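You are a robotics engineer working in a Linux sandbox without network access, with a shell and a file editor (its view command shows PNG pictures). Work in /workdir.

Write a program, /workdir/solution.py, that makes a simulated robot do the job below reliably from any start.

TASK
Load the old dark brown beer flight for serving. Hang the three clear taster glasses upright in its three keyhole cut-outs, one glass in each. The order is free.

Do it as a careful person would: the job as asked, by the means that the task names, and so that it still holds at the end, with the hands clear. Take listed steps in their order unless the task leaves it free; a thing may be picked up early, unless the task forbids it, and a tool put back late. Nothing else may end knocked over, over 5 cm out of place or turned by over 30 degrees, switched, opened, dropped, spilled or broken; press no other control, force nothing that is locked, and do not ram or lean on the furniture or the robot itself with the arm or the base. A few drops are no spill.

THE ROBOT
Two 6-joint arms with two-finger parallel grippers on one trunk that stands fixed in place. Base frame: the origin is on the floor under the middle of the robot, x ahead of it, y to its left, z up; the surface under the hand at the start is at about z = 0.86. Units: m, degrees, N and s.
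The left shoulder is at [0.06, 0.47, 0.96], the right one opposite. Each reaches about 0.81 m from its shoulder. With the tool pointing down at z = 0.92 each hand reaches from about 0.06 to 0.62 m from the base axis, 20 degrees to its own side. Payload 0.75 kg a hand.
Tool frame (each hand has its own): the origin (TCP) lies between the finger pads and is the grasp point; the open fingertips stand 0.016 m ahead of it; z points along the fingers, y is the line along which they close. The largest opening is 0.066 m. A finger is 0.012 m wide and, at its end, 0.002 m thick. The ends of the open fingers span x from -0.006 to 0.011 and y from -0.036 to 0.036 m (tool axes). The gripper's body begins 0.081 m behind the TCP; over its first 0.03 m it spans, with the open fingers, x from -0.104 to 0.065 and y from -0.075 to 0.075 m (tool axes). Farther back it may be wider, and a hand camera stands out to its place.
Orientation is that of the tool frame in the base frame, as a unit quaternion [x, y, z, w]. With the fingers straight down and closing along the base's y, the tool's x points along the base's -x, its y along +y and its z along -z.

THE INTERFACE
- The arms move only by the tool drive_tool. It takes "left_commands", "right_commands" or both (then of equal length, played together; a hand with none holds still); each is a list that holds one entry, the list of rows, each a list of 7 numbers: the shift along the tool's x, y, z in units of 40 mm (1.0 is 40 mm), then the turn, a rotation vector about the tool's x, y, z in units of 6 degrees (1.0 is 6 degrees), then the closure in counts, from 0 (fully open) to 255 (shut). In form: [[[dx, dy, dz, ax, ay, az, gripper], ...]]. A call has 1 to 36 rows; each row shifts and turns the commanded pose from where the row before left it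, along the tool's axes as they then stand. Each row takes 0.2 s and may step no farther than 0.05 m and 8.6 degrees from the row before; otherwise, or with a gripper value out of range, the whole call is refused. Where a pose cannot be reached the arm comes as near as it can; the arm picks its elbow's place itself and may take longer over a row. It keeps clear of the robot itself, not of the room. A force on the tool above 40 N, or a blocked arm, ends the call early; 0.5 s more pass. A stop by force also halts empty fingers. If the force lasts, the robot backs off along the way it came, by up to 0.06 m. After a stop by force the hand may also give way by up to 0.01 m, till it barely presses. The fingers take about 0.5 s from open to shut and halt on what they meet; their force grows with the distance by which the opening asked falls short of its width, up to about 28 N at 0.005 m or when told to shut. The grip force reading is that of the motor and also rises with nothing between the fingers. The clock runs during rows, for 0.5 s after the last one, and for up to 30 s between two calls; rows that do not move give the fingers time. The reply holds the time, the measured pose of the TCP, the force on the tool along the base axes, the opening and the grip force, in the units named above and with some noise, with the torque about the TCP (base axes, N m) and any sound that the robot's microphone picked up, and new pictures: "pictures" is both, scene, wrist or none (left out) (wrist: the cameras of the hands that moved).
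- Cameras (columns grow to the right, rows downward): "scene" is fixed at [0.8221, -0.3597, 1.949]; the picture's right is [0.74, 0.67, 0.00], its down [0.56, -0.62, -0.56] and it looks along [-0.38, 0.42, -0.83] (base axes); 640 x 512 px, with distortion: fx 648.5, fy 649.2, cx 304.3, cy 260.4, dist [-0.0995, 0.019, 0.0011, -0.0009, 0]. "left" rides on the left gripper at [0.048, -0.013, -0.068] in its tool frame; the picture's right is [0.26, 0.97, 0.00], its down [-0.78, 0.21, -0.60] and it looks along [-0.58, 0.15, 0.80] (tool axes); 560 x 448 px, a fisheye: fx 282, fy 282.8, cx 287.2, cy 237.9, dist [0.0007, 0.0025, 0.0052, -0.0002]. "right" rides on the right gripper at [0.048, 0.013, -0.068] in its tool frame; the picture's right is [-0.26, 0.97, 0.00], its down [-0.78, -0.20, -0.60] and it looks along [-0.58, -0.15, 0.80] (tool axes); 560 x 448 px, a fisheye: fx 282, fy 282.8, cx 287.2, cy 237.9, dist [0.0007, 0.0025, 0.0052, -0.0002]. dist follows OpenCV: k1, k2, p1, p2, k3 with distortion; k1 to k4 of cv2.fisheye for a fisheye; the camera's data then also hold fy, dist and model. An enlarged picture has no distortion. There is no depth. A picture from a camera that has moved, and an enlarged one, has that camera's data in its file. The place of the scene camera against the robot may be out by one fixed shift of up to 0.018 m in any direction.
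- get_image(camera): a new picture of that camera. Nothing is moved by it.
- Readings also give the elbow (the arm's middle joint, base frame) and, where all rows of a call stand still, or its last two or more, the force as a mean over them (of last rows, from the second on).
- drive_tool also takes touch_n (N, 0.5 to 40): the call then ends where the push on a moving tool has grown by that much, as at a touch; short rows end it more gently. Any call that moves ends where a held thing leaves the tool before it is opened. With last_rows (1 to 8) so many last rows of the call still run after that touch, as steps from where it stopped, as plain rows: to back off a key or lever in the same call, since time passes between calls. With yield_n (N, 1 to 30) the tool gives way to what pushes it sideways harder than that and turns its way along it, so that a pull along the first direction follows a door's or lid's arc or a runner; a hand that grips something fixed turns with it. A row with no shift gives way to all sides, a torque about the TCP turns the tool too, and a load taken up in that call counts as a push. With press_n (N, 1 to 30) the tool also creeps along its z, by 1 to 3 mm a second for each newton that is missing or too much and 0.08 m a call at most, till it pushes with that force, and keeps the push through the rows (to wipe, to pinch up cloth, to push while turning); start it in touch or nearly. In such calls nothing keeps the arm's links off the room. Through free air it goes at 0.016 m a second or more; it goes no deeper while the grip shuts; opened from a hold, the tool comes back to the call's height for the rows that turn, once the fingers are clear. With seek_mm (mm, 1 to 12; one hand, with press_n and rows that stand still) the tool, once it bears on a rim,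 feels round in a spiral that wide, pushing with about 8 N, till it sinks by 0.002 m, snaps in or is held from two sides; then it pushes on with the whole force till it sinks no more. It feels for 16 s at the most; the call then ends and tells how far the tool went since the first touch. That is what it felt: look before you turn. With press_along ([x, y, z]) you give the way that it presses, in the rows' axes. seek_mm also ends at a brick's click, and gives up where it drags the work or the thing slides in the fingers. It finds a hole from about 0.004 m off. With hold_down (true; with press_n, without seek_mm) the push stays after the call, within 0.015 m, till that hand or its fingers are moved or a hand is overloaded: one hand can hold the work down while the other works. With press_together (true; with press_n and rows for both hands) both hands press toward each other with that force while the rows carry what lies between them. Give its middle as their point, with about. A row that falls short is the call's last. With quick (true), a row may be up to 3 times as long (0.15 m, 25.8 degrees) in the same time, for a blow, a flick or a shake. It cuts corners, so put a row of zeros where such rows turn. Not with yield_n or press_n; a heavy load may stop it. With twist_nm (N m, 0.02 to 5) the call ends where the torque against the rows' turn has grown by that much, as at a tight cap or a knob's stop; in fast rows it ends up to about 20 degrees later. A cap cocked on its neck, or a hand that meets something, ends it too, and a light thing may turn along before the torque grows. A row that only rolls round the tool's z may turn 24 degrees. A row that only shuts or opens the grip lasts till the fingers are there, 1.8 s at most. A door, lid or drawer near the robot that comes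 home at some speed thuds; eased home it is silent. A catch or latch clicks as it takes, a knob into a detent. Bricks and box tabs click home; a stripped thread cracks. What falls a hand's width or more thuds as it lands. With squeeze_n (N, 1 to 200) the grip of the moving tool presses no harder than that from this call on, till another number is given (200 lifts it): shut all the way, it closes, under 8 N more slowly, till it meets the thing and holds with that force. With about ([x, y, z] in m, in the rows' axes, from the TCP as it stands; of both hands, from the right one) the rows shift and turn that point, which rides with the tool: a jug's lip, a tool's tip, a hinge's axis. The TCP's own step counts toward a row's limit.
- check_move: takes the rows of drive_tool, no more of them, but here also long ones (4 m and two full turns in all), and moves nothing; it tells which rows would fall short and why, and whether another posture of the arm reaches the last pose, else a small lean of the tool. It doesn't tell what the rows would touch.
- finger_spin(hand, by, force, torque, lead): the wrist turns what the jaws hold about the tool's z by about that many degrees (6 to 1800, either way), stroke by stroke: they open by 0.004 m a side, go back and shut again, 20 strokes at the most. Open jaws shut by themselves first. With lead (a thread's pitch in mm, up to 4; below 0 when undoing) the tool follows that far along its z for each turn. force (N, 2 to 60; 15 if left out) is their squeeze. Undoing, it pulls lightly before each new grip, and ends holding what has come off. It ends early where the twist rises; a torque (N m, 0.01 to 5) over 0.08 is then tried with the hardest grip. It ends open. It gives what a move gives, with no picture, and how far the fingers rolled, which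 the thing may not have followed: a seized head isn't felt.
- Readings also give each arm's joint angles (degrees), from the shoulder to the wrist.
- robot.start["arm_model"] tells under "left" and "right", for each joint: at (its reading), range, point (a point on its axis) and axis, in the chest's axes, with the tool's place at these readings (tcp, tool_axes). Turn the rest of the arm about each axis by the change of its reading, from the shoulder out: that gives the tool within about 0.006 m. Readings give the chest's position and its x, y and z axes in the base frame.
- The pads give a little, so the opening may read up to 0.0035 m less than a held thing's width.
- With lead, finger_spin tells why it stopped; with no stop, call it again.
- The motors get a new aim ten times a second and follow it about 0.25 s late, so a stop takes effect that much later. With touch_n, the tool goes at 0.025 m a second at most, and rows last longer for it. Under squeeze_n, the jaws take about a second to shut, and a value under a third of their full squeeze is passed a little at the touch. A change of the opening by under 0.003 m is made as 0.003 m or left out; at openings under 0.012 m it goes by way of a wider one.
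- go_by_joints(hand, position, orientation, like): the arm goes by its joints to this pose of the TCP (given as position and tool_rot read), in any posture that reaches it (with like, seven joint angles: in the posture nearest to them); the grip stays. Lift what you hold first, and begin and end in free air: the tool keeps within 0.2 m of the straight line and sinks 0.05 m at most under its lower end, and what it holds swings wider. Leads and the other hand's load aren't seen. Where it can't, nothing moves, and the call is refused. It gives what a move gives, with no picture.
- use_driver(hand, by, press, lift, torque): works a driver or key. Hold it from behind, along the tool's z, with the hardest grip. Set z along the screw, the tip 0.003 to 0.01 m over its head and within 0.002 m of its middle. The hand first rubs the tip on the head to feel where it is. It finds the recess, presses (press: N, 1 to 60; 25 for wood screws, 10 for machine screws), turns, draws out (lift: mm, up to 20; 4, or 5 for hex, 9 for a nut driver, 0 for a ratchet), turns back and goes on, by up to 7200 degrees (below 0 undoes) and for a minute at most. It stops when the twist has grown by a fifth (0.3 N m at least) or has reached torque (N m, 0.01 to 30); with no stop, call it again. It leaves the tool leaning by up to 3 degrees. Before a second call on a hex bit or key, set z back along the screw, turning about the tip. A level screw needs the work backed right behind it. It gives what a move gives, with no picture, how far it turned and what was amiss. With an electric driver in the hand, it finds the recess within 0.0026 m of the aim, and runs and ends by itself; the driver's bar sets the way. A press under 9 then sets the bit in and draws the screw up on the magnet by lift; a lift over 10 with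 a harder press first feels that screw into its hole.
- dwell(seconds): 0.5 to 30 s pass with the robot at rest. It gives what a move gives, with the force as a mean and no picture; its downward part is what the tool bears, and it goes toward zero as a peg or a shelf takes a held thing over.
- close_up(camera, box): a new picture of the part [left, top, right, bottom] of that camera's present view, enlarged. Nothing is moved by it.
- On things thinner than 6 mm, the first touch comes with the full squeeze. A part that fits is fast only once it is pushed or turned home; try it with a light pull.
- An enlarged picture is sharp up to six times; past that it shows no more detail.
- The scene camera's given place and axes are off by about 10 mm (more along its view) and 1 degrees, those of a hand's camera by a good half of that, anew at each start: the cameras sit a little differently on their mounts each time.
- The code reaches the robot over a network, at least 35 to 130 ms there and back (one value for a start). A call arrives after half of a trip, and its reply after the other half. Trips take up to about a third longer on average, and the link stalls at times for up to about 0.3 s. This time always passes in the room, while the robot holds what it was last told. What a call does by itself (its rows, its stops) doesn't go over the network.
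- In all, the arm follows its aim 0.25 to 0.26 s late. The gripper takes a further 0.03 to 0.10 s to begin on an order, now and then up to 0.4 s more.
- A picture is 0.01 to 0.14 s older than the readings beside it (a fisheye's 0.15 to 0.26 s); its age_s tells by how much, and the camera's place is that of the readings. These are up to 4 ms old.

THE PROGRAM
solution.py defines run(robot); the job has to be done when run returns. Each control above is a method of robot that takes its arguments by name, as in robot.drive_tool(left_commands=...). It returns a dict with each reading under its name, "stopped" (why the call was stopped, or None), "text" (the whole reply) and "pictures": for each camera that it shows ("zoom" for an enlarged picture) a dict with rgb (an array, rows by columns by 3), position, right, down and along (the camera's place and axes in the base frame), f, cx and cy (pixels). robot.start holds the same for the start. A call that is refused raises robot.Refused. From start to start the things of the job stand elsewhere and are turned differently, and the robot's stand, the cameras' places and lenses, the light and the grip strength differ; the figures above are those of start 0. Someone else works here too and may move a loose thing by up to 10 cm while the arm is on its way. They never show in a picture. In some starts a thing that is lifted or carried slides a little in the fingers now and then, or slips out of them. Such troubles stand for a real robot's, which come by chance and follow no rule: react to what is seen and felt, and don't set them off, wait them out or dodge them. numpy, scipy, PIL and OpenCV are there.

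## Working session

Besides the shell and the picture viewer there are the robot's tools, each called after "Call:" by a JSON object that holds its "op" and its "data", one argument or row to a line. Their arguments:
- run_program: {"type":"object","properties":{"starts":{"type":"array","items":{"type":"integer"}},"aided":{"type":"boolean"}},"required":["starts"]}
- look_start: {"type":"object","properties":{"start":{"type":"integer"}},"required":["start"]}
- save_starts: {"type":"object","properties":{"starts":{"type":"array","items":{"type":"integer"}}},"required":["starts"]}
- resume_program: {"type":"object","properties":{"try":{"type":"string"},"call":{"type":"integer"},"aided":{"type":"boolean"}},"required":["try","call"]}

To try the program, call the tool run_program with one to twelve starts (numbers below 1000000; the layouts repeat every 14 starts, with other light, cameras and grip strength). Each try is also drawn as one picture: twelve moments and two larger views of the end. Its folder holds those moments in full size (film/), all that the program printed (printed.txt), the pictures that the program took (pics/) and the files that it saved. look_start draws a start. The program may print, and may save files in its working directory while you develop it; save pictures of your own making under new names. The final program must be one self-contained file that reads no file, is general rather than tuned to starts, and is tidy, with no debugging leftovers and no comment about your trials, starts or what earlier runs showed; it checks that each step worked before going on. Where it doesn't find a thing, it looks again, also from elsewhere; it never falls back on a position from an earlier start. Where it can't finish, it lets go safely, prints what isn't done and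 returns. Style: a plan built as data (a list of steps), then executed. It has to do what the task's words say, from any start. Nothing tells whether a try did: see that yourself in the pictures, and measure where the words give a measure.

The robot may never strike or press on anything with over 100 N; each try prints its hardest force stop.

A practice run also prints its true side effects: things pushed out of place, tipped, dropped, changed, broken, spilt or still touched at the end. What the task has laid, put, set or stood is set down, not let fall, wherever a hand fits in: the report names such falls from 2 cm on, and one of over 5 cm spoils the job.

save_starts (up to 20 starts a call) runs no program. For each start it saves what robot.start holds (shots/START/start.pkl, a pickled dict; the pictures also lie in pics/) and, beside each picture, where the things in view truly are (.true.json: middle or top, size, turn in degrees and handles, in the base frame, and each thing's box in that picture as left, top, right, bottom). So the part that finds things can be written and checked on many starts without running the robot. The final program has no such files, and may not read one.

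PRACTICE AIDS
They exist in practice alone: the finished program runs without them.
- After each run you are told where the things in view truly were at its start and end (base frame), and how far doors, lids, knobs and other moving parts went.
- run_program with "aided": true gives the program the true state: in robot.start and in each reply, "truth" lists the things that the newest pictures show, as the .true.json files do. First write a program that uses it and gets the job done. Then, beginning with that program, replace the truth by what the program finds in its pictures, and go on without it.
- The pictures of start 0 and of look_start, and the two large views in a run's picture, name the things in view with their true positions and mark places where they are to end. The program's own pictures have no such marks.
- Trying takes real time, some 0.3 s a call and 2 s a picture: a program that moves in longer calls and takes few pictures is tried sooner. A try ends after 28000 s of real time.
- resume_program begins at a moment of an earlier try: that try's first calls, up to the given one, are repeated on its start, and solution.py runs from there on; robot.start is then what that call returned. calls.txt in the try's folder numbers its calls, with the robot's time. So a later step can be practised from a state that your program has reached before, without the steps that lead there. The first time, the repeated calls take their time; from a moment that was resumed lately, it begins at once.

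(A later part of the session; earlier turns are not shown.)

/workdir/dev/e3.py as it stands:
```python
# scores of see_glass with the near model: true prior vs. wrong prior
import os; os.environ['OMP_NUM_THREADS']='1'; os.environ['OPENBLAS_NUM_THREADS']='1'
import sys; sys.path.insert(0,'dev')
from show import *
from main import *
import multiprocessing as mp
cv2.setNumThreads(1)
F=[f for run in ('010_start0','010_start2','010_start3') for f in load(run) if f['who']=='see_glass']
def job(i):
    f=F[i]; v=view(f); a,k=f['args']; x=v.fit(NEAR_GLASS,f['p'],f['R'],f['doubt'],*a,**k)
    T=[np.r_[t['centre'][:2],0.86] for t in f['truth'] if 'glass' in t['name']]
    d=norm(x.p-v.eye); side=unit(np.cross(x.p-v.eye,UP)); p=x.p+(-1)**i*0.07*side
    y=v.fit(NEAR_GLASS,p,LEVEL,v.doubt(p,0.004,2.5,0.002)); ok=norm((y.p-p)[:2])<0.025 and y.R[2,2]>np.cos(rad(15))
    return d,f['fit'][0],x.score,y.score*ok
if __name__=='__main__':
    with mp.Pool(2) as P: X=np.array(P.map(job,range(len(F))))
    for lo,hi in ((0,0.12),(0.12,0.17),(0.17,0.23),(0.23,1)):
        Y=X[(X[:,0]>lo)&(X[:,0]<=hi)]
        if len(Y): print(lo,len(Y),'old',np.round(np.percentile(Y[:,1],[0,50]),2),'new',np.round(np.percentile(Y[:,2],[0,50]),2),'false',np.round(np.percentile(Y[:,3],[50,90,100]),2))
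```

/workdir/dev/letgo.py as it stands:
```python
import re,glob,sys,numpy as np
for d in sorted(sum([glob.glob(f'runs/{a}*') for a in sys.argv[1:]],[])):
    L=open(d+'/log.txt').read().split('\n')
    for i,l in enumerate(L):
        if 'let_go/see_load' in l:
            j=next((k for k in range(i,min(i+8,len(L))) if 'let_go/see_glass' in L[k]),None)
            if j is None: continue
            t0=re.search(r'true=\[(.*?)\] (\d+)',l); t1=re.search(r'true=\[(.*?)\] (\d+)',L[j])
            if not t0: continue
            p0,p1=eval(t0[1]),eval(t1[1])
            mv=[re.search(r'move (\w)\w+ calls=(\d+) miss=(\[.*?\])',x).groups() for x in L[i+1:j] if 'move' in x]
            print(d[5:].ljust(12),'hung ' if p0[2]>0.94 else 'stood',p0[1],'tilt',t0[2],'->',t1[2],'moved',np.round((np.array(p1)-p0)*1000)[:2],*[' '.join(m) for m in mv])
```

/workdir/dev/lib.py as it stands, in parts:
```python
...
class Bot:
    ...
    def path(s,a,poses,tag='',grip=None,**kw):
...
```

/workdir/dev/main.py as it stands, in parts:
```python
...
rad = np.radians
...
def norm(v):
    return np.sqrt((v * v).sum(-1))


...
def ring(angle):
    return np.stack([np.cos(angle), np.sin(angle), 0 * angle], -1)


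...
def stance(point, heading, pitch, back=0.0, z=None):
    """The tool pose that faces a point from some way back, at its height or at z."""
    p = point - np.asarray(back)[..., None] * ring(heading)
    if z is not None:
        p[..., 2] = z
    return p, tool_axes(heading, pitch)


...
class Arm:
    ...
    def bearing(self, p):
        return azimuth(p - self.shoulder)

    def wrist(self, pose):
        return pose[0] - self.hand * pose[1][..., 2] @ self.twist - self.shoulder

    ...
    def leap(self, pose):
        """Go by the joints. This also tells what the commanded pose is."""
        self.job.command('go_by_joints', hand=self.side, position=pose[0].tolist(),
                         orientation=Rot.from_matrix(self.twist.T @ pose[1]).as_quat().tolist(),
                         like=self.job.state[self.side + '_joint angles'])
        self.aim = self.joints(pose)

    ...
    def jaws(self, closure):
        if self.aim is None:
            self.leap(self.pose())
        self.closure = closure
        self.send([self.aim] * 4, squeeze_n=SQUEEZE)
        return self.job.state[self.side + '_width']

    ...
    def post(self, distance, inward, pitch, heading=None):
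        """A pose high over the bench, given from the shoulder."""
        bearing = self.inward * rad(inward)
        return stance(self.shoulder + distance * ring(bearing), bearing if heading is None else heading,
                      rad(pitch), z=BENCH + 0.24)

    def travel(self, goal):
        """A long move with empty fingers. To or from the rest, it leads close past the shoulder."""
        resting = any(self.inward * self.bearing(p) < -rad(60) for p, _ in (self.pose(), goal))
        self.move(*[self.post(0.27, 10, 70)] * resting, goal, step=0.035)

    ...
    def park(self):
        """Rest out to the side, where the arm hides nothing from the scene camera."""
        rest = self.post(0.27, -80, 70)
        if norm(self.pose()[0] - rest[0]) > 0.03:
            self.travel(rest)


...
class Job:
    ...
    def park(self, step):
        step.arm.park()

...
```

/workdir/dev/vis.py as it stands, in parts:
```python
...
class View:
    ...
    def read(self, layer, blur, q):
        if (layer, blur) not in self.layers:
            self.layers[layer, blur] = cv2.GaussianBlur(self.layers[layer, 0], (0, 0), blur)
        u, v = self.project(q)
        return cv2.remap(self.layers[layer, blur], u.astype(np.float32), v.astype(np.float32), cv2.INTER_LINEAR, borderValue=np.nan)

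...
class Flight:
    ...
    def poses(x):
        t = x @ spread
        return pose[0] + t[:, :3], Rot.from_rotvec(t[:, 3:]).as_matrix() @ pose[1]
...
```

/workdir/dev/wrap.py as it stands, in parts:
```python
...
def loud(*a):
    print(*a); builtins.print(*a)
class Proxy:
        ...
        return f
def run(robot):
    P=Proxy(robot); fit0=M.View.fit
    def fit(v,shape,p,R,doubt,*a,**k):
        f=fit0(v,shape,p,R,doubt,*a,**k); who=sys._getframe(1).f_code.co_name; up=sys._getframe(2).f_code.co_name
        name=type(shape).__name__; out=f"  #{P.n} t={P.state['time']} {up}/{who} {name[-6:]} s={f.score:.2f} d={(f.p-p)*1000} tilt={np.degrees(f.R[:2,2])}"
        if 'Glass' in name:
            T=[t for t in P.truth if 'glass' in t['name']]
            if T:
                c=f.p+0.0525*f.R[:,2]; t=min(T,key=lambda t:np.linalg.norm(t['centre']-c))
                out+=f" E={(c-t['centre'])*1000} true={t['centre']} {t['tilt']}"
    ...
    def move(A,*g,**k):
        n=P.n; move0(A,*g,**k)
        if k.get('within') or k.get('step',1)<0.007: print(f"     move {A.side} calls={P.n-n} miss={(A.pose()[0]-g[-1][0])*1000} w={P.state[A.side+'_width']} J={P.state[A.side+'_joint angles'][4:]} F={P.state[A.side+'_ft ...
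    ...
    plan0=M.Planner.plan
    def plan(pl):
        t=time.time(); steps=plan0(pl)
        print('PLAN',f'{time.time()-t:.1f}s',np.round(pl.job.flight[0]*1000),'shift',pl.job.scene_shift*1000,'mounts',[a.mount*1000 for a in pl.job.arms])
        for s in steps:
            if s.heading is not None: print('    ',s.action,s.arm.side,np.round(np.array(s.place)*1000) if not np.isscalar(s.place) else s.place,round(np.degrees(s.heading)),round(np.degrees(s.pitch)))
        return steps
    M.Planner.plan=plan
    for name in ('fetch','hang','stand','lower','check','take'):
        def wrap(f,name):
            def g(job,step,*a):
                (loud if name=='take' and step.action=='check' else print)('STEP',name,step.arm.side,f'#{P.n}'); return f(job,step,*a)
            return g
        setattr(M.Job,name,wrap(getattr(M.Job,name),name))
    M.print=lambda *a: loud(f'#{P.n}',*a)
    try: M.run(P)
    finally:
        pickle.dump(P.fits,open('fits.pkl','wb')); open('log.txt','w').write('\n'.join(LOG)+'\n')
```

Call:
{"op": "resume_program", "data": {
  "try": "018_start30",
  "call": 29,
  "aided": true
}}

```text
start 30: the program ran to its end; ended at 600 s after 255 calls; force stops 0; side effects: none; picture: runs/019_start30/film.png
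truly, at the start (base frame, m): taster glass middle [0.418, 0.3, 0.913], turned 177.0 degrees; old beer flight first keyhole top [0.552, 0.14, 0.906], turned -90.0 degrees; taster glass middle [0.284, 0.005, 0.913], turned 82.0 degrees; old beer flight second keyhole top [0.552, 0.05, 0.906], turned -90.0 degrees; taster glass middle [0.403, -0.218, 0.913], turned -111.0 degrees; old beer flight third keyhole top [0.551, -0.04, 0.906], turned -90.0 degrees; small-headed carriage bolt middle [0.525, -0.083, 0.917], turned -90.0 degrees; grimy carriage bolt middle [0.527, 0.184, 0.917], turned -90.0 degrees; old beer flight middle [0.583, 0.05, 0.959], turned -90.0 degrees; grimy carriage bolt middle [0.641, -0.075, 0.917], turned -90.0 degrees; top tool drawer middle [0.402, 0.019, 0.713], slid to 0.0 (shut 0.0, open 0.36); grimy carriage bolt middle [0.643, 0.183, 0.917], turned -90.0 degrees
truly, at the end (base frame, m): taster glass middle [0.553, 0.14, 0.963], turned 11.0 degrees; old beer flight first keyhole top [0.552, 0.14, 0.906], turned -90.0 degrees; taster glass middle [0.552, 0.049, 0.963], turned 162.0 degrees; old beer flight second keyhole top [0.552, 0.049, 0.906], turned -90.0 degrees; taster glass middle [0.551, -0.04, 0.962], turned -109.0 degrees; old beer flight third keyhole top [0.551, -0.04, 0.906], turned -90.0 degrees
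truly, parts that move: top tool drawer slides from 0 (shut) to 360 (open) mm: 0 at the start, 0 to 0 on the way, 0 at the end; second toolbox latch turns from 0 (shut) to 80 (open) degrees: -0 at the start, -0 to -0 on the way, -0 at the end; first toolbox latch turns from 0 (shut) to 80 (open) degrees: -0 at the start, -0 to -0 on the way, -0 at the end; work light button slides from 0 (shut) to 2 (open) mm: -0 at the start, -0 to -0 on the way, -0 at the end; toolbox handle turns from 0 (shut) to 90 (open) degrees: -0 at the start, -0 to -0 on the way, -0 at the end; toolbox lid turns from 0 (shut) to 100 (open) degrees: -0 at the start, -0 to -0 on the way, -0 at the end
#255 Done: a glass hangs in each of the three keyholes.
```

```bash
cd /workdir && sed -n 1,50p runs/019_start30/log.txt | cut -c1-200; python dev/letgo.py 019; python dev/summ.py 019
```

```text
  #5 t=107.6 calibrate/find_flight Flight s=0.72 d=[-3.4 -1.7 -4.3] tilt=[-0.  -0.5]
  #8 t=119.7 run/calibrate ingers s=0.88 d=[ 5.9 -3.8  9.1] tilt=[ 1.7 -0.4]
  #9 t=119.7 calibrate/see_flight Flight s=0.62 d=[13.3  8.   8.5] tilt=[-1.9  1.3] E=[-2.1 -7.7  8.5] true=[0.583, 0.05] -90.0
  #14 t=140.3 run/calibrate ingers s=0.90 d=[-12.3   4.1   1.6] tilt=[1.7 0.5]
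  #15 t=140.3 calibrate/see_flight Flight s=0.52 d=[16.8 25.2  9.8] tilt=[-4.2  0.8] E=[1.4 9.5 9.8] true=[0.583, 0.05] -90.0
  #18 t=151.3 survey/find_flight Flight s=0.71 d=[-5.  -1.9  0.4] tilt=[ 0.1 -0. ]
  #18 t=151.3 survey/find_glasses Glass s=0.58 d=[-3.   1.  -4.4] tilt=[0.6 0.1] E=[-5.4  1.1 -5. ] true=[0.418, 0.3, 0.913] 0
  #18 t=151.3 survey/find_glasses Glass s=0.63 d=[-6.9  0.3 -6.5] tilt=[0.6 0. ] E=[-14.4  -6.7  -7. ] true=[0.403, -0.218, 0.913] 0
  #18 t=151.3 survey/find_glasses Glass s=0.63 d=[ 7.5 -3.7 -1.5] tilt=[33.8 45.7] E=[-14.6  -2.8  -1.1] true=[0.257, -0.039, 0.887] 83
  #19 t=151.3 survey/find_glasses Glass s=0.76 d=[8.7 2.  7.4] tilt=[33.  46.3] E=[-6.6 -0.3  7.9] true=[0.257, -0.039, 0.887] 83
  #20 t=151.3 survey/find_glasses Glass s=0.68 d=[7.3 4.8 8.4] tilt=[1.3 0.6] E=[-6.4 -1.3  7.9] true=[0.403, -0.218, 0.913] 0
  #21 t=151.3 survey/find_glasses Glass s=0.68 d=[ 1.6 -0.7  1.5] tilt=[ 1.2 -0.4] E=[-3.3 -0.   1. ] true=[0.418, 0.3, 0.913] 0
PLAN 0.1s [547.  46. 969.] shift [10.3 11.9  4.3] mounts [array([6.7, 2.7, 8.9]), array([-11.3,  -6.2,   1.9])]
     pick_up left [255. -33. 888.] 55 40
     stand left [395. -72. 860.] -43 40
  #24 t=170.7 pick_up/see_glass rGlass s=0.56 d=[ -2.  -11.2 -16.3] tilt=[32.3 47.3] E=[ -9.3 -10.6 -23.6] true=[0.257, -0.039, 0.887] 83
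     move left calls=1 miss=[ 0.  -0.3 -0.9] w=0.0659 J=[32.1, 63.0, 105.5] F=[3.0, -4.4, 7.4]
  #26 t=173.7 pick_up/see_glass rGlass s=0.48 d=[10.  12.9 12.7] tilt=[32.4 47.2] E=[ 0.8  2.2 -8.1] true=[0.257, -0.039, 0.887] 83
     move left calls=2 miss=[-1.1  0.6 -1.6] w=0.0659 J=[34.6, 58.6, 99.2] F=[-0.8, 0.6, 3.6]
  #29 t=177.1 pick_up/see_glass rGlass s=0.58 d=[ 0.2 -5.1  5.6] tilt=[32.1 47.3] E=[ 0.7 -2.8 -0.7] true=[0.257, -0.039, 0.887] 83
     move left calls=1 miss=[-0.5  0.3 -0.6] w=0.0659 J=[34.8, 57.7, 98.8] F=[-9.4, 17.1, 0.4]
  #31 t=178.8 pick_up/see_glass rGlass s=0.59 d=[-0.7 -0.8  1. ] tilt=[32.2 47.2] E=[ 0.2 -3.7  0.5] true=[0.257, -0.039, 0.887] 83
     move left calls=1 miss=[ 0.7  0.5 -0.4] w=0.0659 J=[36.8, 54.2, 95.0] F=[1.9, -4.3, 6.7]
  #33 t=181.6 grip/see_glass rGlass s=0.57 d=[ 0.6 -0.6 -0.7] tilt=[31.8 47.3] E=[ 0.4 -4.2  1.3] true=[0.257, -0.039, 0.887] 83
  #35 t=183.9 grip/see_load rGlass s=0.57 d=[-0.6 -0.9 -0.9] tilt=[31.3 47.4] E=[-0.1 -4.2  1.3] true=[0.257, -0.04, 0.887] 83 w=[0.0538, 0.0659]
  #38 t=194.8 pick_up/see_load rGlass s=0.51 d=[ 1.7 -0.6  0.1] tilt=[ 10.5 -26.5] E=[-2.9 -6.   1.2] true=[0.173, 0.2, 1.091] 30 w=[0.0538, 0.0659]
STEP stand left #38
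  #40 t=199.5 stand/see_load rGlass s=0.55 d=[ 0.6 -0.6  0. ] tilt=[-0.3  0.5] E=[-2.  -3.2  2.8] true=[0.396, -0.069, 1.058] 1 w=[0.0538, 0.0659]
  #42 t=202.7 stand/see_load rGlass s=0.53 d=[-0.6  0.   0.2] tilt=[ 0.6 -0.2] E=[-3.5 -3.7  2.6] true=[0.399, -0.066, 0.968] 2 w=[0.0538, 0.0659]
  #44 t=205.0 stand/see_load rGlass s=0.51 d=[-0.5  0.1  0.4] tilt=[ 0.9 -0.7] E=[-3.8 -3.5  2. ] true=[0.401, -0.067, 0.934] 2 w=[0.0538, 0.0659]
     move left calls=1 miss=[ 2.2  1.9 -0.3] w=0.0538 J=[-50.2, 23.2, 60.8] F=[1.1, -4.9, 4.6]
     move left calls=1 miss=[2.8 2.4 0.1] w=0.0538 J=[-52.0, 22.6, 62.8] F=[0.9, -4.1, 4.3]
     move left calls=1 miss=[3.5 2.6 2. ] w=0.0538 J=[-54.9, 21.9, 65.6] F=[2.3, -5.2, 6.8]
     move left calls=1 miss=[4.7 2.1 8.1] w=0.0538 J=[-57.0, 21.4, 68.0] F=[1.3, -1.4, 8.6]
     move left calls=1 miss=[4.2 1.  2.4] w=0.0538 J=[-55.0, 21.8, 66.1] F=[-7.7, 18.4, 0.2]
  #51 t=215.2 let_go/see_load rGlass s=0.57 d=[-1.2  0.9 -1.7] tilt=[1.6 0.3] E=[-3.8 -3.4  0.5] true=[0.404, -0.067, 0.913] 0 w=[0.0659, 0.0659]
     move left calls=4 miss=[-0.2  0.5 -0.1] w=0.0659 J=[-57.7, 21.3, 69.3] F=[2.3, -2.7, 4.4]
     move left calls=1 miss=[-0.1  0.2  1.4] w=0.0659 J=[-68.3, 21.1, 81.8] F=[8.7, -18.9, -5.4]
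  #57 t=224.2 let_go/see_glass rGlass s=0.54 d=[-3.4  0.4 -2.3] tilt=[ 2.9 -0.5] E=[-5.5 -4.2 -1. ] true=[0.404, -0.067, 0.913] 0
  #61 t=238.7 survey/find_flight Flight s=0.71 d=[-4.9 -1.9  0.7] tilt=[ 0.1 -0.1]
  #61 t=238.7 survey/find_glasses Glass s=0.59 d=[-1.5  0.4 -1.7] tilt=[0.7 0.2] E=[-3.9  0.5 -2.2] true=[0.418, 0.3, 0.913] 0
  #61 t=238.7 survey/find_glasses Glass s=0.60 d=[-5.2 -3.3 -3.7] tilt=[ 0.5 -0.1] E=[-12.7  -5.4  -4.2] true=[0.403, -0.218, 0.913] 0
  #61 t=238.7 survey/find_glasses Glass s=0.50 d=[-3.7 -0.5 -4.3] tilt=[0.7 0.3] E=[-12.   -3.3  -4.8] true=[0.404, -0.067, 0.913] 0
  #61 t=238.7 survey/find_glasses Glass s=0.37 d=[ 9.5 -5.7 26.9] tilt=[0.3 1.1] E=[ 111.7 -159.8   26.4] true=[0.418, 0.3, 0.913] 0
  #62 t=238.7 survey/find_glasses Glass s=0.68 d=[5.9 4.6 8.4] tilt=[1.3 0. ] E=[-6.1 -0.6  7.9] true=[0.403, -0.218, 0.913] 0
  #63 t=238.7 survey/find_glasses Glass s=0.68 d=[0.1 0.5 0.7] tilt=[ 1.  -0.4] E=[-3.5  0.5  0.1] true=[0.418, 0.3, 0.913] 0
  #64 t=238.7 survey/find_glasses Glass s=0.68 d=[3.8 0.9 4.8] tilt=[1.7 0.5] E=[-7.3 -2.1  4.2] true=[0.404, -0.067, 0.913] 0
PLAN 0.9s [547.  46. 969.] shift [10.3 11.9  4.3] mounts [array([6.7, 2.7, 8.9]), array([-11.3,  -6.2,   1.9])]
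     fetch left [414. 301. 860.] -17 30
     hang left 1 -20 30
019_start30  stood -0.067 tilt 0 -> 0 moved [0. 0.] l 4 [-0.2  0.5 -0.1] l 1 [-0.1  0.2  1.4]
019_start30  hung  0.049 tilt 0 -> 0 moved [0. 0.] l 1 [ 0.1 -1.3  1.1] l 1 [ 0.1 -0.5  0.1]
019_start30  hung  0.14 tilt 0 -> 0 moved [0. 0.] l 2 [-0.4 -0.2  2.4] l 1 [ 0.3 -0.   2.1]
019_start30  hung  -0.04 tilt 2 -> 2 moved [0. 0.] r 1 [-0.1 -0.3  1. ] r 3 [-0.5  0.8  1.4] r 1 [ 0.3 -0.5  4.3]
019_start30 tilts [1, 0, 2] flight [0. 0.] low {'light': 0.18, 'glass': 0.48, '_load': 0.51, 'check': 0.55} push
```

View /workdir/runs/019_start30/film.png

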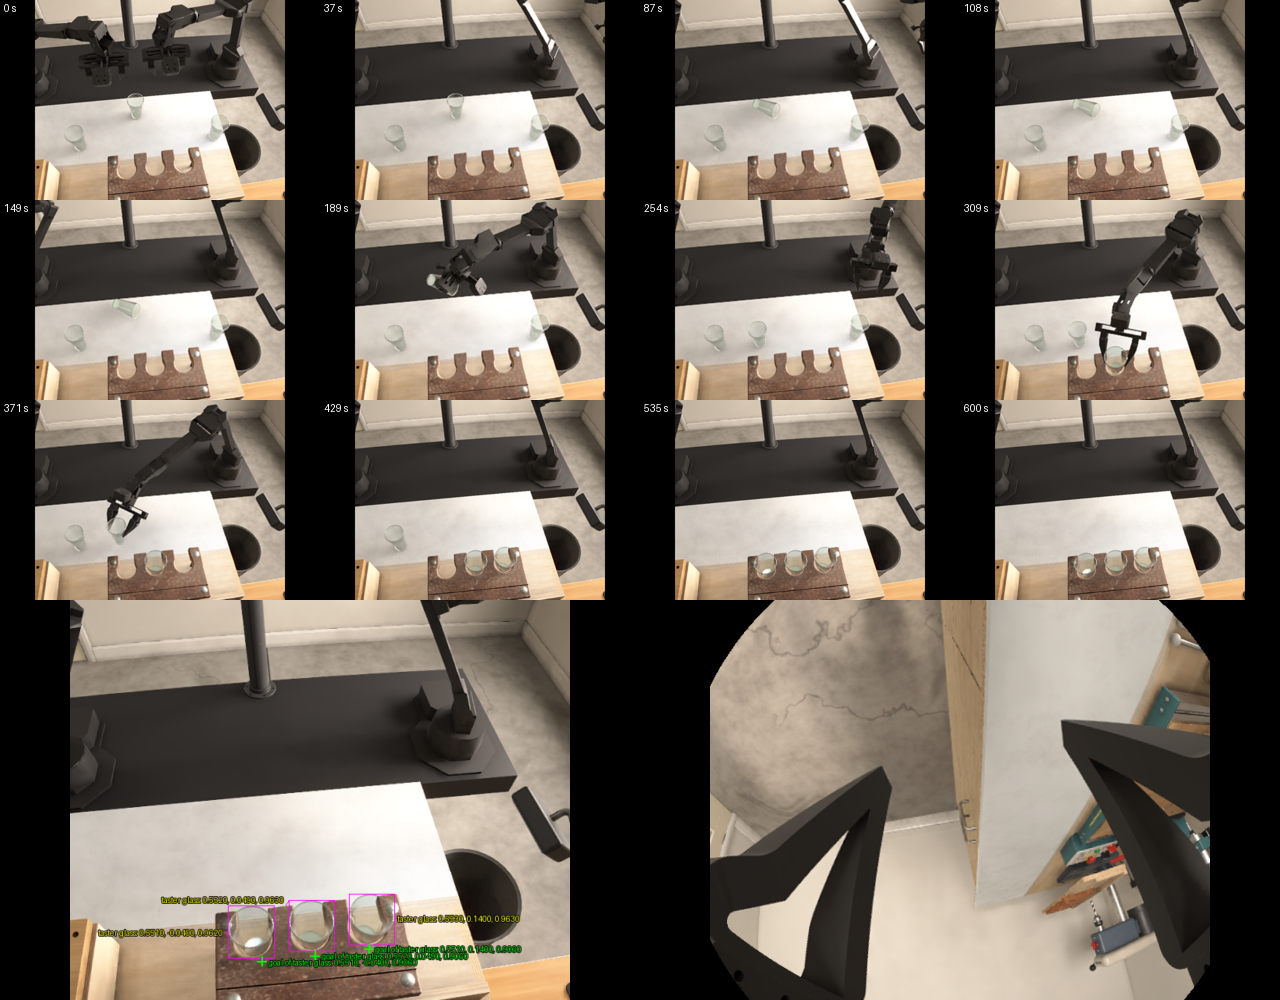

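```bash
cd /workdir && python - <<'E'
s=open('dev/wrap.py').read()
s=s.replace('''    try: M.run(P)
''','''    init0=M.Job.__init__
    def init(job,r):
        init0(job,r)
        if r.start['time']>0 and not KNOCK: job.tried={0,1,2}
    M.Job.__init__=init
    if KNOCK: knock(P)
    try: M.run(P)
''')
s=s.replace('''def run(robot):
    P=''','''import os
KNOCK=os.path.exists('/workdir/dev/KNOCK')
def knock(P):
    """practice only: tip one glass over"""
    job=M.Job(P); rng=np.random.default_rng(int(abs(P.start['left_position'][0])*1e4+abs(P.start['right_position'][1])*1e4))
    G=[np.array(t['centre']) for t in P.truth if 'glass' in t['name']]
    hole=[np.array(t['centre']) for t in P.truth if 'second keyhole' in t['name']][0]
    for arm in job.arms: arm.leap(arm.post(0.27,10,70)); arm.park()
    while True:
        k=rng.integers(len(G)); a=rng.uniform(0,2*np.pi); d=M.ring(a); g=G[k]; arm=min(job.arms,key=lambda A:M.norm(A.shoulder-g))
        end=g+0.13*d; rel=end-hole
        if rel[1]>0.24 or rel[0]<-0.28 or (rel[0]>-0.1) or any(M.norm(g+t*d-o)<0.085 for t in (-0.06,0.05,0.1,0.14) for j,o in enumerate(G) if j!=k): continue
        b=arm.bearing(g); poses=[M.stance(g+t*d,b,M.rad(60),0.0,z) for t,z in ((-0.07,1.03),(-0.07,0.962),(0.012,0.962),(0.012,1.03))]
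        if max(M.norm(arm.wrist(p)) for p in poses)<0.58: break
    loud('KNOCK',g,round(np.degrees(a)))
    arm.jaws(255); arm.travel(poses[0]); arm.move(poses[1],step=0.012); arm.move(poses[2],step=0.012); arm.move(poses[3],step=0.012); arm.jaws(0); arm.park()
    P.get_image(camera='scene'); loud('NOW',[(t['centre'],t['tilt']) for t in P.truth if 'glass' in t['name']])
    P.start=dict(P.state,arm_model=P.start['arm_model'])
def run(robot):
    P=''')
s=s.replace("for name in ('fetch','hang','stand','lower','check','take'):","for name in ('fetch','hang','stand','lower','check','take','pick_up'):")
s=s.replace("(loud if name=='take' and step.action=='check' else print)","(loud if name=='take' and step.action=='check' or name=='pick_up' else print)")
open('dev/wrap.py','w').write(s)
E
sed -n 150,153p runs/018_start26/calls.txt; sed -n 28,36p runs/011_start11/calls.txt
```

```text
150 266.7 s drive_tool
151 274.5 s drive_tool
152 275.4 s drive_tool
153 275.5 s get_image
28 36.1 s get_image
29 38.3 s drive_tool
30 38.3 s get_image
31 42.1 s drive_tool
32 46.5 s drive_tool
33 46.5 s get_image
34 48.0 s close_up
35 48.2 s close_up
36 48.4 s close_up
```

Call:
{"op": "resume_program", "data": {
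  "try": "018_start26",
  "call": 152,
  "aided": true
}}

```text
start 26: the program ran to its end; ended at 770 s after 189 calls; force stops 3, the hardest at 40 N; side effects: none; picture: runs/020_start26/film.png
truly, at the start (base frame, m): taster glass middle [0.441, 0.289, 0.913], turned -132.0 degrees; old beer flight first keyhole top [0.552, 0.14, 0.906], turned -90.0 degrees; taster glass middle [0.305, 0.064, 0.913], turned -28.0 degrees; old beer flight second keyhole top [0.552, 0.05, 0.906], turned -90.0 degrees; taster glass middle [0.344, -0.17, 0.913], turned -167.0 degrees; old beer flight third keyhole top [0.551, -0.04, 0.906], turned -90.0 degrees; small-headed carriage bolt middle [0.525, -0.083, 0.917], turned -90.0 degrees; grimy carriage bolt middle [0.527, 0.184, 0.917], turned -90.0 degrees; old beer flight middle [0.583, 0.05, 0.959], turned -90.0 degrees; grimy carriage bolt middle [0.641, -0.075, 0.917], turned -90.0 degrees; grimy carriage bolt middle [0.643, 0.183, 0.917], turned -90.0 degrees
truly, at the end (base frame, m): taster glass middle [0.552, 0.14, 0.959], turned 157.0 degrees; old beer flight first keyhole top [0.552, 0.14, 0.906], turned -90.0 degrees; taster glass middle [0.551, 0.05, 0.963], turned -9.0 degrees; old beer flight second keyhole top [0.552, 0.05, 0.906], turned -90.0 degrees; taster glass middle [0.551, -0.04, 0.96], turned 178.0 degrees; old beer flight third keyhole top [0.551, -0.04, 0.906], turned -90.0 degrees
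truly, parts that move: first toolbox latch turns from 0 (shut) to 80 (open) degrees: -0 at the start, -0 to -0 on the way, -0 at the end; second toolbox latch turns from 0 (shut) to 80 (open) degrees: -0 at the start, -0 to -0 on the way, -0 at the end; toolbox handle turns from 0 (shut) to 90 (open) degrees: -0 at the start, -0 to -0 on the way, -0 at the end; toolbox lid turns from 0 (shut) to 100 (open) degrees: -0 at the start, -0 to -0 on the way, -0 at the end; top tool drawer slides from 0 (shut) to 360 (open) mm: 0 at the start, 0 to 0 on the way, 0 at the end; top supply drawer slides from 0 (shut) to 360 (open) mm: 0 at the start, 0 to 0 on the way, 0 at the end; work light button slides from 0 (shut) to 2 (open) mm: -0 at the start, -0 to -0 on the way, -0 at the end; middle tool drawer slides from 0 (shut) to 360 (open) mm: 0 at the start, 0 to 0 on the way, 0 at the end
STEP pick_up left #42
  #44 LINE stopped in row 10 (left hand): the force on the tool passed its limit at 40 N (the readings are from after the stop); the commanded pose is now the measured one
#44 Looking again, because the left arm was stopped: stopped in row 10 (left hand): the force on the tool passed its limit at 40 N (the readings are from after the stop); the commanded pose is now the measured one.
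STEP pick_up left #51
  #53 LINE stopped in row 9 (left hand): the force on the tool passed its limit at 40 N (the readings are from after the stop); the commanded pose is now the measured one
#53 Looking again, because the left arm was stopped: stopped in row 9 (left hand): the force on the tool passed its limit at 40 N (the readings are from after the stop); the commanded pose is now the measured one.
STEP pick_up left #59
  #61 LINE stopped in row 10 (left hand): the force on the tool passed its limit at 40 N (the readings are from after the stop); the commanded pose is now the measured one
#61 Looking again, because the left arm was stopped: stopped in row 10 (left hand): the force on the tool passed its limit at 40 N (the readings are from after the stop); the commanded pose is now the measured one.
STEP pick_up left #67
#189 Done: a glass hangs in each of the three keyholes.
```

Call:
{"op": "resume_program", "data": {
  "try": "011_start11",
  "call": 32,
  "aided": true
}}

```text
start 11: the program ran to its end; ended at 582 s after 161 calls; force stops 12, the hardest at 40 N; side effects: glass tipped; picture: runs/021_start11/film.png
truly, at the start (base frame, m): taster glass middle [0.536, 0.385, 0.913], turned 97.0 degrees; taster glass middle [0.354, 0.069, 0.913], turned 129.0 degrees; taster glass middle [0.588, -0.054, 0.913], turned -102.0 degrees; old beer flight third keyhole top [0.601, 0.06, 0.906], turned -90.0 degrees; small-headed carriage bolt middle [0.575, 0.017, 0.917], turned -90.0 degrees; work light button middle [0.51, 0.468, 1.153], slid to -0.0 (shut 0.0, open 0.002)
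truly, at the end (base frame, m): taster glass middle [0.597, 0.351, 0.887], turned 76.0 degrees; old beer flight first keyhole top [0.602, 0.24, 0.906], turned -90.0 degrees; taster glass middle [0.354, 0.069, 0.913], turned 129.0 degrees; old beer flight second keyhole top [0.602, 0.15, 0.906], turned -90.0 degrees; taster glass middle [0.588, -0.054, 0.913], turned -102.0 degrees; old beer flight third keyhole top [0.601, 0.06, 0.906], turned -90.0 degrees
truly, parts that move: work light button slides from 0 (shut) to 2 (open) mm: -0 at the start, -0 to -0 on the way, -0 at the end; top supply drawer slides from 0 (shut) to 360 (open) mm: 0 at the start, 0 to 0 on the way, 0 at the end; top tool drawer slides from 0 (shut) to 360 (open) mm: 0 at the start, 0 to 0 on the way, 0 at the end; first toolbox latch turns from 0 (shut) to 80 (open) degrees: -0 at the start, -0 to -0 on the way, -0 at the end; computer power button slides from 0 (shut) to 2 (open) mm: -0 at the start, -0 to -0 on the way, -0 at the end; toolbox handle turns from 0 (shut) to 90 (open) degrees: -0 at the start, -0 to -0 on the way, -0 at the end; toolbox lid turns from 0 (shut) to 100 (open) degrees: -0 at the start, -0 to -0 on the way, -0 at the end
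  #98 LINE stopped in row 30 (left hand): the force on the tool passed its limit at 40 N (the readings are from after the stop); the commanded pose is now the measured one
#98 Looking again, because the left arm was stopped: stopped in row 30 (left hand): the force on the tool passed its limit at 40 N (the readings are from after the stop); the commanded pose is now the measured one.
STEP pick_up left #108
  #110 LINE stopped in row 26 (left hand): the force on the tool passed its limit at 40 N (the readings are from after the stop); the commanded pose is now the measured one
#110 Looking again, because the left arm was stopped: stopped in row 26 (left hand): the force on the tool passed its limit at 40 N (the readings are from after the stop); the commanded pose is now the measured one.
STEP pick_up left #120
  #122 LINE stopped in row 30 (left hand): the force on the tool passed its limit at 40 N (the readings are from after the stop); the commanded pose is now the measured one
#122 Looking again, because the left arm was stopped: stopped in row 30 (left hand): the force on the tool passed its limit at 40 N (the readings are from after the stop); the commanded pose is now the measured one.
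STEP pick_up left #132
  #134 LINE stopped in row 25 (left hand): the force on the tool passed its limit at 40 N (the readings are from after the stop); the commanded pose is now the measured one
#134 Looking again, because the left arm was stopped: stopped in row 25 (left hand): the force on the tool passed its limit at 40 N (the readings are from after the stop); the commanded pose is now the measured one.
STEP pick_up left #144
  #146 LINE stopped in row 31 (left hand): the force on the tool passed its limit at 40 N (the readings are from after the stop); the commanded pose is now the measured one
#146 Looking again, because the left arm was stopped: stopped in row 31 (left hand): the force on the tool passed its limit at 40 N (the readings are from after the stop); the commanded pose is now the measured one.
STEP pick_up left #156
  #158 LINE stopped in row 34 (left hand): the force on the tool passed its limit at 40 N (the readings are from after the stop); the commanded pose is now the measured one
#158 Looking again, because the left arm was stopped: stopped in row 34 (left hand): the force on the tool passed its limit at 40 N (the readings are from after the stop); the commanded pose is now the measured one.
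#161 Not done: 3 of the three keyholes got no glass.
```

```bash
cd /workdir && grep -v "find_\|views/" runs/020_start26/log.txt | cut -c1-190 | head -70; echo; grep -v "find_\|views/" runs/021_start11/log.txt | cut -c1-190 | head -60
```

```text
  #8 t=305.6 run/calibrate ingers s=0.92 d=[ 0.4  3.  -4.6] tilt=[ 1.6 -0.4]
  #9 t=305.6 calibrate/see_flight Flight s=0.57 d=[ 26.7 -10.4  15.7] tilt=[-2.8  0.6] E=[  4.8 -10.4  15.7] true=[0.583, 0.05] -90.0
  #14 t=326.4 run/calibrate ingers s=0.93 d=[-2.3  3.1 -6.1] tilt=[ 1.7 -0.1]
  #15 t=326.4 calibrate/see_flight Flight s=0.43 d=[22.4  8.2 -8.9] tilt=[0.1 1.2] E=[ 0.6  8.2 -8.9] true=[0.583, 0.05] -90.0
  #19 t=337.4 survey/hangs Glass s=0.36 d=[-15.6  -7.7  -4.1] tilt=[14.2  5.6] E=[ -1.  88. -10.] true=[0.551, 0.05, 0.965] 1
  #20 t=337.4 survey/hangs Glass s=0.73 d=[-29.4  -1.1  -5.7] tilt=[12.7  0.8] E=[-16.    0.2 -11. ] true=[0.551, 0.05, 0.965] 1
  #21 t=337.4 survey/hangs Glass s=0.70 d=[-12.6  -2.6  -0.9] tilt=[6.3 1.8] E=[-4.9 -0.4 -0.2] true=[0.551, -0.04, 0.96] 1
PLAN 0.1s [553.  51. 969.] shift [22.4  0.5 -9.8] mounts [array([-0.2, -3. , -4.5]), array([-1.9, -3.4, -6. ])]
     pick_up left [407. 278. 888.] 15 20
     stand left [353.  50. 860.] -46 20
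STEP pick_up left #42
  #44 LINE stopped in row 10 (left hand): the force on the tool passed its limit at 40 N (the readings are from after the stop); the commanded pose is now the measured one
#44 Looking again, because the left arm was stopped: stopped in row 10 (left hand): the force on the tool passed its limit at 40 N (the readings are from after the stop); the commanded pose 
  #49 t=464.7 survey/hangs Glass s=0.33 d=[-11.7  -7.4   3.3] tilt=[12.9  5.4] E=[ 2.2 88.  -2.3] true=[0.551, 0.05, 0.965] 1
  #50 t=464.7 survey/hangs Glass s=0.66 d=[-12.5   9.    2.9] tilt=[ 5.5 -4.4] E=[-5.4  5.4 -1.5] true=[0.551, 0.05, 0.965] 1
PLAN 0.1s [553.  51. 969.] shift [22.4  0.5 -9.8] mounts [array([-0.2, -3. , -4.5]), array([-1.9, -3.4, -6. ])]
     pick_up left [406. 278. 888.] 15 20
     stand left [353.  50. 860.] -46 20
STEP pick_up left #51
  #53 LINE stopped in row 9 (left hand): the force on the tool passed its limit at 40 N (the readings are from after the stop); the commanded pose is now the measured one
#53 Looking again, because the left arm was stopped: stopped in row 9 (left hand): the force on the tool passed its limit at 40 N (the readings are from after the stop); the commanded pose i
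  #58 t=491.4 survey/hangs Glass s=0.34 d=[-10.8  -5.3   2.2] tilt=[12.4  3.6] E=[ 2.4 88.5 -3.1] true=[0.551, 0.05, 0.965] 1
PLAN 0.1s [553.  51. 969.] shift [22.4  0.5 -9.8] mounts [array([-0.2, -3. , -4.5]), array([-1.9, -3.4, -6. ])]
     pick_up left [407. 278. 888.] 15 20
     stand left [353.  50. 860.] -46 20
STEP pick_up left #59
  #61 LINE stopped in row 10 (left hand): the force on the tool passed its limit at 40 N (the readings are from after the stop); the commanded pose is now the measured one
#61 Looking again, because the left arm was stopped: stopped in row 10 (left hand): the force on the tool passed its limit at 40 N (the readings are from after the stop); the commanded pose 
  #66 t=518.0 survey/hangs Glass s=0.36 d=[-15.1  -7.8  -2.9] tilt=[14.5  5.7] E=[-0.1 87.9 -8.9] true=[0.551, 0.05, 0.965] 1
PLAN 0.1s [553.  50. 969.] shift [22.4  0.5 -9.8] mounts [array([-0.2, -3. , -4.5]), array([-1.9, -3.4, -6. ])]
     pick_up left [407. 278. 888.] 15 20
     stand left [353.  50. 860.] -46 20
STEP pick_up left #67
  #70 t=534.2 pick_up/see_glass rGlass s=0.51 d=[ 1. -0. -8.] tilt=[55.5 13.5] E=[ 0.8  0.3 -9.7] true=[0.4, 0.275, 0.887] 83
     move left calls=1 miss=[ 0.3  0.  -1.8] w=0.0659 J=[2.6, 89.6, 45.9] F=[0.3, -1.6, 5.7]
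  #72 t=537.0 pick_up/see_glass rGlass s=0.48 d=[2.  0.6 2.6] tilt=[55.6 13.3] E=[ 2.9  0.8 -8.1] true=[0.4, 0.275, 0.887] 83
     move left calls=1 miss=[-0.1  0.6 -0.9] w=0.0659 J=[2.1, 81.6, 43.9] F=[1.6, -1.3, 5.2]
  #74 t=539.2 pick_up/see_glass rGlass s=0.53 d=[-1.5 -0.5  2.6] tilt=[55.8 12.4] E=[ 1.6 -0.6 -4.6] true=[0.4, 0.275, 0.887] 83
     move left calls=1 miss=[ 0.2  0.1 -0.7] w=0.0659 J=[2.3, 79.6, 42.9] F=[1.7, -1.5, 5.2]
  #76 t=540.7 pick_up/see_glass rGlass s=0.55 d=[1.2 0.6 0.1] tilt=[55.9 12.1] E=[ 2.9 -0.2 -5.2] true=[0.4, 0.275, 0.887] 83
     move left calls=1 miss=[1.8 0.4 0.4] w=0.0659 J=[1.8, 74.6, 41.8] F=[0.8, -0.8, 5.9]
  #78 t=543.5 grip/see_glass rGlass s=0.58 d=[-0.9 -0.5  0.1] tilt=[55.8 12.1] E=[ 1.9 -0.7 -3.9] true=[0.4, 0.275, 0.887] 83
     move left calls=3 miss=[ 0.5 -0.1 -0.2] w=0.0659 J=[2.4, 75.2, 42.2] F=[-10.6, 5.0, -0.5]
  #82 t=547.4 grip/see_glass rGlass s=0.60 d=[-1.  -0.  -0.6] tilt=[55.7 11.8] E=[ 0.9 -1.  -3.5] true=[0.4, 0.275, 0.887] 83
  #84 t=549.5 grip/see_load rGlass s=0.59 d=[0.6 0.4 1. ] tilt=[55.8 12.1] E=[ 1.8 -1.4 -3.2] true=[0.4, 0.276, 0.887] 83 w=[0.0548, 0.0659]
  #87 t=557.5 pick_up/see_load rGlass s=0.60 d=[-1.3  0.2  0.8] tilt=[ 38.8 -21.8] E=[ 1.2 -1.4  3.5] true=[0.318, 0.329, 1.09] 49 w=[0.0548, 0.0659]
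STEP stand left #87
  #89 t=564.0 stand/see_load rGlass s=0.49 d=[-0.8  1.1  1.5] tilt=[ 0.6 -0.4] E=[-18.  -14.8   4.2] true=[0.371, 0.065, 1.058] 3 w=[0.0548, 0.0659]
  #91 t=567.3 stand/see_load rGlass s=0.52 d=[ 0.5 -0.9 -0.2] tilt=[-0.5  0. ] E=[-18.8 -15.5  -0.2] true=[0.369, 0.064, 0.97] 3 w=[0.0548, 0.0659]
  #93 t=569.4 stand/see_load rGlass s=0.51 d=[0.1 0.2 0.1] tilt=[-0.1 -0. ] E=[-19.5 -16.6  -1.1] true=[0.372, 0.068, 0.937] 3 w=[0.0548, 0.0659]
     move left calls=1 miss=[-1.1 -0.2 -0.5] w=0.0548 J=[-153.3, 37.1, 161.0] F=[-0.4, 2.1, 6.1]
     move left calls=1 miss=[-2.6 -2.2 -0.4] w=0.0548 J=[-154.7, 37.9, 162.2] F=[0.2, -0.6, 5.4]
     move left calls=1 miss=[-1.8 -0.8  0.1] w=0.0548 J=[-154.9, 39.6, 163.3] F=[1.6, -1.3, 6.8]
     move left calls=1 miss=[-1.3 -0.8  6.7] w=0.0548 J=[-154.4, 40.6, 163.1] F=[-2.4, 5.0, 9.9]
     move left calls=1 miss=[-0.3 -2.1 -0.4] w=0.0548 J=[-154.7, 39.3, 162.6] F=[0.5, -0.9, -12.6]
  #100 t=578.7 let_go/see_load rGlass s=0.50 d=[-1.9  1.6 -3.9] tilt=[ 3.1 -1.4] E=[-19.6 -16.4  -1.5] true=[0.374, 0.064, 0.913] 0 w=[0.0659, 0.0659]
     move left calls=2 miss=[-0.  -0.6  1.5] w=0.0659 J=[-155.0, 39.5, 162.7] F=[3.6, -9.7, -9.9]
     move left calls=2 miss=[ 0.3 -0.1  1.6] w=0.0659 J=[-155.1, 40.0, 162.9] F=[2.3, -7.6, -10.4]
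     move left calls=1 miss=[0.8 0.2 1.8] w=0.0659 J=[-154.0, 43.0, 164.0] F=[7.4, -10.6, -8.0]
  #106 t=586.8 let_go/see_glass rGlass s=0.41 d=[-3.6 -2.1 -1.7] tilt=[ 3.8 -1.3] E=[-22.6 -18.4  -3.2] true=[0.374, 0.064, 0.913] 0
  #111 t=603.8 survey/hangs Glass s=0.34 d=[-13.5  -7.2  -1.6] tilt=[13.2  5.1] E=[ 0.4 88.  -7.3] true=[0.551, 0.05, 0.965] 1
PLAN 0.0s [553.  51. 969.] shift [22.4  0.5 -9.8] mounts [array([-0.2, -3. , -4.5]), array([-1.9, -3.4, -6. ])]
     fetch left [374.  65. 860.] -37 30
     hang left 0 -19 30
     check left 0 -19 30
     check left 1 -1 30
     check right 2 20 30
STEP fetch left #112
  #115 t=619.1 fetch/see_glass rGlass s=0.69 d=[  4.3 -21.6   8. ] tilt=[-2.7  2.4] E=[  1.4 -18.6   7.4] true=[0.374, 0.064, 0.913] 0
STEP take left #115

  #8 t=73.7 run/calibrate ingers s=0.85 d=[ 7.4 -0.4 -4.8] tilt=[ 1.9 -0.2]
  #9 t=73.7 calibrate/see_flight Flight s=0.52 d=[ 5.1 44.7  8.3] tilt=[-2.  -1.8] E=[ 2.8 28.6  8.3] true=[0.633, 0.15] -90.0
  #14 t=94.4 run/calibrate ingers s=0.91 d=[-1.2  5.1 -3.5] tilt=[1.5 0.4]
  #15 t=94.4 calibrate/see_flight Flight s=0.42 d=[-22.6  62.8  17.4] tilt=[-3.1 -1.6]
  #19 t=106.0 survey/hangs Glass s=0.31 d=[10.  -4.1  8.1] tilt=[-4.2 -1.8] E=[  10.9 -106.1   81.9] true=[0.597, 0.351, 0.887] 83
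  #20 t=106.0 survey/hangs Glass s=0.30 d=[ 25.6 -29.    6.2] tilt=[-9.3 21.7] E=[ 31.1 205.6  49.5] true=[0.588, -0.054, 0.913] 0
  #21 t=106.0 survey/hangs Glass s=0.26 d=[  3.3 -22.1   4. ] tilt=[ 0.3 17.9] E=[ 18.  119.   49.4] true=[0.588, -0.054, 0.913] 0
PLAN 0.1s [602. 161. 969.] shift [ 3.6 24.8 -5.1] mounts [array([ 7.2, -0.9, -5.1]), array([-0.4, -5.2, -3.5])]
     pick_up left [590. 363. 888.] 163 40
     stand left [452. 220. 860.] -18 40
STEP pick_up left #24
  #26 LINE stopped in row 32 (left hand): the force on the tool passed its limit at 40 N (the readings are from after the stop); the commanded pose is now the measured one
#26 Looking again, because the left arm was stopped: stopped in row 32 (left hand): the force on the tool passed its limit at 40 N (the readings are from after the stop); the commanded pose 
  #31 t=148.7 survey/hangs Glass s=0.27 d=[19.7 -9.9  2.7] tilt=[-13.6   7.8] E=[  13.4 -103.6   74.7] true=[0.597, 0.351, 0.887] 83
  #32 t=148.7 survey/hangs Glass s=0.28 d=[ 22.7 -22.1  11.9] tilt=[-14.6  10.1] E=[ 23.4 201.2  57.3] true=[0.588, -0.054, 0.913] 0
  #33 t=148.7 survey/hangs Glass s=0.22 d=[13.  -7.6  3.4] tilt=[-8.2  2.9] E=[ 18.3 119.2  50.7] true=[0.588, -0.054, 0.913] 0
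PLAN 0.1s [602. 160. 969.] shift [ 3.6 24.8 -5.1] mounts [array([ 7.2, -0.9, -5.1]), array([-0.4, -5.2, -3.5])]
     pick_up left [589. 365. 888.] 164 40
     stand left [453. 222. 860.] -17 40
STEP pick_up left #36
  #38 LINE stopped in row 28 (left hand): the force on the tool passed its limit at 40 N (the readings are from after the stop); the commanded pose is now the measured one
#38 Looking again, because the left arm was stopped: stopped in row 28 (left hand): the force on the tool passed its limit at 40 N (the readings are from after the stop); the commanded pose 
  #43 t=187.6 survey/hangs Glass s=0.26 d=[10.2 -2.5  6.8] tilt=[-2.8  2.3] E=[  14.1 -103.    80.7] true=[0.597, 0.351, 0.887] 83
  #44 t=187.6 survey/hangs Glass s=0.31 d=[ 20.5 -20.3  13.2] tilt=[-14.5   9.7] E=[ 22.1 201.   58.7] true=[0.588, -0.054, 0.913] 0
  #45 t=187.6 survey/hangs Glass s=0.28 d=[ 10.9 -34.9   5.4] tilt=[-4.6 27.4] E=[ 21.2 112.6  46.8] true=[0.588, -0.054, 0.913] 0
PLAN 0.1s [603. 158. 969.] shift [ 3.6 24.8 -5.1] mounts [array([ 7.2, -0.9, -5.1]), array([-0.4, -5.2, -3.5])]
     pick_up left [589. 364. 888.] 164 40
     stand left [453. 219. 860.] -18 40
STEP pick_up left #48
  #50 LINE stopped in row 31 (left hand): the force on the tool passed its limit at 40 N (the readings are from after the stop); the commanded pose is now the measured one
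#50 Looking again, because the left arm was stopped: stopped in row 31 (left hand): the force on the tool passed its limit at 40 N (the readings are from after the stop); the commanded pose 
  #55 t=227.7 survey/hangs Glass s=0.32 d=[16.8  1.9 12. ] tilt=[-9.7 -3.9] E=[  13.4 -103.2   85.1] true=[0.597, 0.351, 0.887] 83
  #56 t=227.7 survey/hangs Glass s=0.26 d=[ 24.9 -31.5   6. ] tilt=[-16.2  24.8] E=[ 23.7 204.7  46.5] true=[0.588, -0.054, 0.913] 0
  #57 t=227.7 survey/hangs Glass s=0.21 d=[ -7.5 -31.1   7.3] tilt=[ 8.8 24.5] E=[ 13.5 114.8  49.5] true=[0.588, -0.054, 0.913] 0
PLAN 0.1s [602. 159. 969.] shift [ 3.6 24.8 -5.1] mounts [array([ 7.2, -0.9, -5.1]), array([-0.4, -5.2, -3.5])]
     pick_up left [590. 363. 888.] 164 40
     stand left [452. 221. 860.] -17 40
STEP pick_up left #60
  #62 LINE stopped in row 26 (left hand): the force on the tool passed its limit at 40 N (the readings are from after the stop); the commanded pose is now the measured one
#62 Looking again, because the left arm was stopped: stopped in row 26 (left hand): the force on the tool passed its limit at 40 N (the readings are from after the stop); the commanded pose 
  #67 t=267.0 survey/hangs Glass s=0.32 d=[ 6.9 -9.9  4.5] tilt=[1.8 9.9] E=[  14.  -102.2   77.7] true=[0.597, 0.351, 0.887] 83
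  #68 t=267.0 survey/hangs Glass s=0.31 d=[ 20.5 -36.5   5. ] tilt=[-12.4  28.7] E=[ 22.8 203.4  44.4] true=[0.588, -0.054, 0.913] 0
  #69 t=267.0 survey/hangs Glass s=0.25 d=[  5.1 -10.5   0.7] tilt=[-0.7 13.4] E=[ 17.6 125.5  47.3] true=[0.588, -0.054, 0.913] 0
PLAN 0.1s [602. 160. 969.] shift [ 3.6 24.8 -5.1] mounts [array([ 7.2, -0.9, -5.1]), array([-0.4, -5.2, -3.5])]
     pick_up left [591. 362. 888.] 164 40
     stand left [452. 221. 860.] -17 40
STEP pick_up left #72
  #74 LINE stopped in row 30 (left hand): the force on the tool passed its limit at 40 N (the readings are from after the stop); the commanded pose is now the measured one
#74 Looking again, because the left arm was stopped: stopped in row 30 (left hand): the force on the tool passed its limit at 40 N (the readings are from after the stop); the commanded pose 
  #79 t=306.4 survey/hangs Glass s=0.27 d=[13.9 -8.7  3.8] tilt=[-10.2   3.8] E=[   9.7 -106.1   76.8] true=[0.597, 0.351, 0.887] 83
  #80 t=306.4 survey/hangs Glass s=0.31 d=[ 18.6 -35.3   7.1] tilt=[-14.4  27.8] E=[ 19.1 204.3  46.6] true=[0.588, -0.054, 0.913] 0
  #81 t=306.4 survey/hangs Glass s=0.26 d=[ 10.1 -35.3   7.5] tilt=[-4.8 27.8] E=[ 18.9 114.3  48.6] true=[0.588, -0.054, 0.913] 0
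PLAN 0.1s [602. 160. 969.] shift [ 3.6 24.8 -5.1] mounts [array([ 7.2, -0.9, -5.1]), array([-0.4, -5.2, -3.5])]
     pick_up left [591. 363. 888.] 164 40
     stand left [452. 221. 860.] -17 40
STEP pick_up left #84
  #86 LINE stopped in row 27 (left hand): the force on the tool passed its limit at 40 N (the readings are from after the stop); the commanded pose is now the measured one
#86 Looking again, because the left arm was stopped: stopped in row 27 (left hand): the force on the tool passed its limit at 40 N (the readings are from after the stop); the commanded pose 
  #91 t=344.9 survey/hangs Glass s=0.30 d=[11.1 -3.6  7.8] tilt=[-3.2  2.4] E=[  13.4 -102.5   81.7] true=[0.597, 0.351, 0.887] 83
  #92 t=344.9 survey/hangs Glass s=0.29 d=[ 19.  -29.7   6.4] tilt=[-13.   23.6] E=[ 20.9 205.8  48.2] true=[0.588, -0.054, 0.913] 0
```

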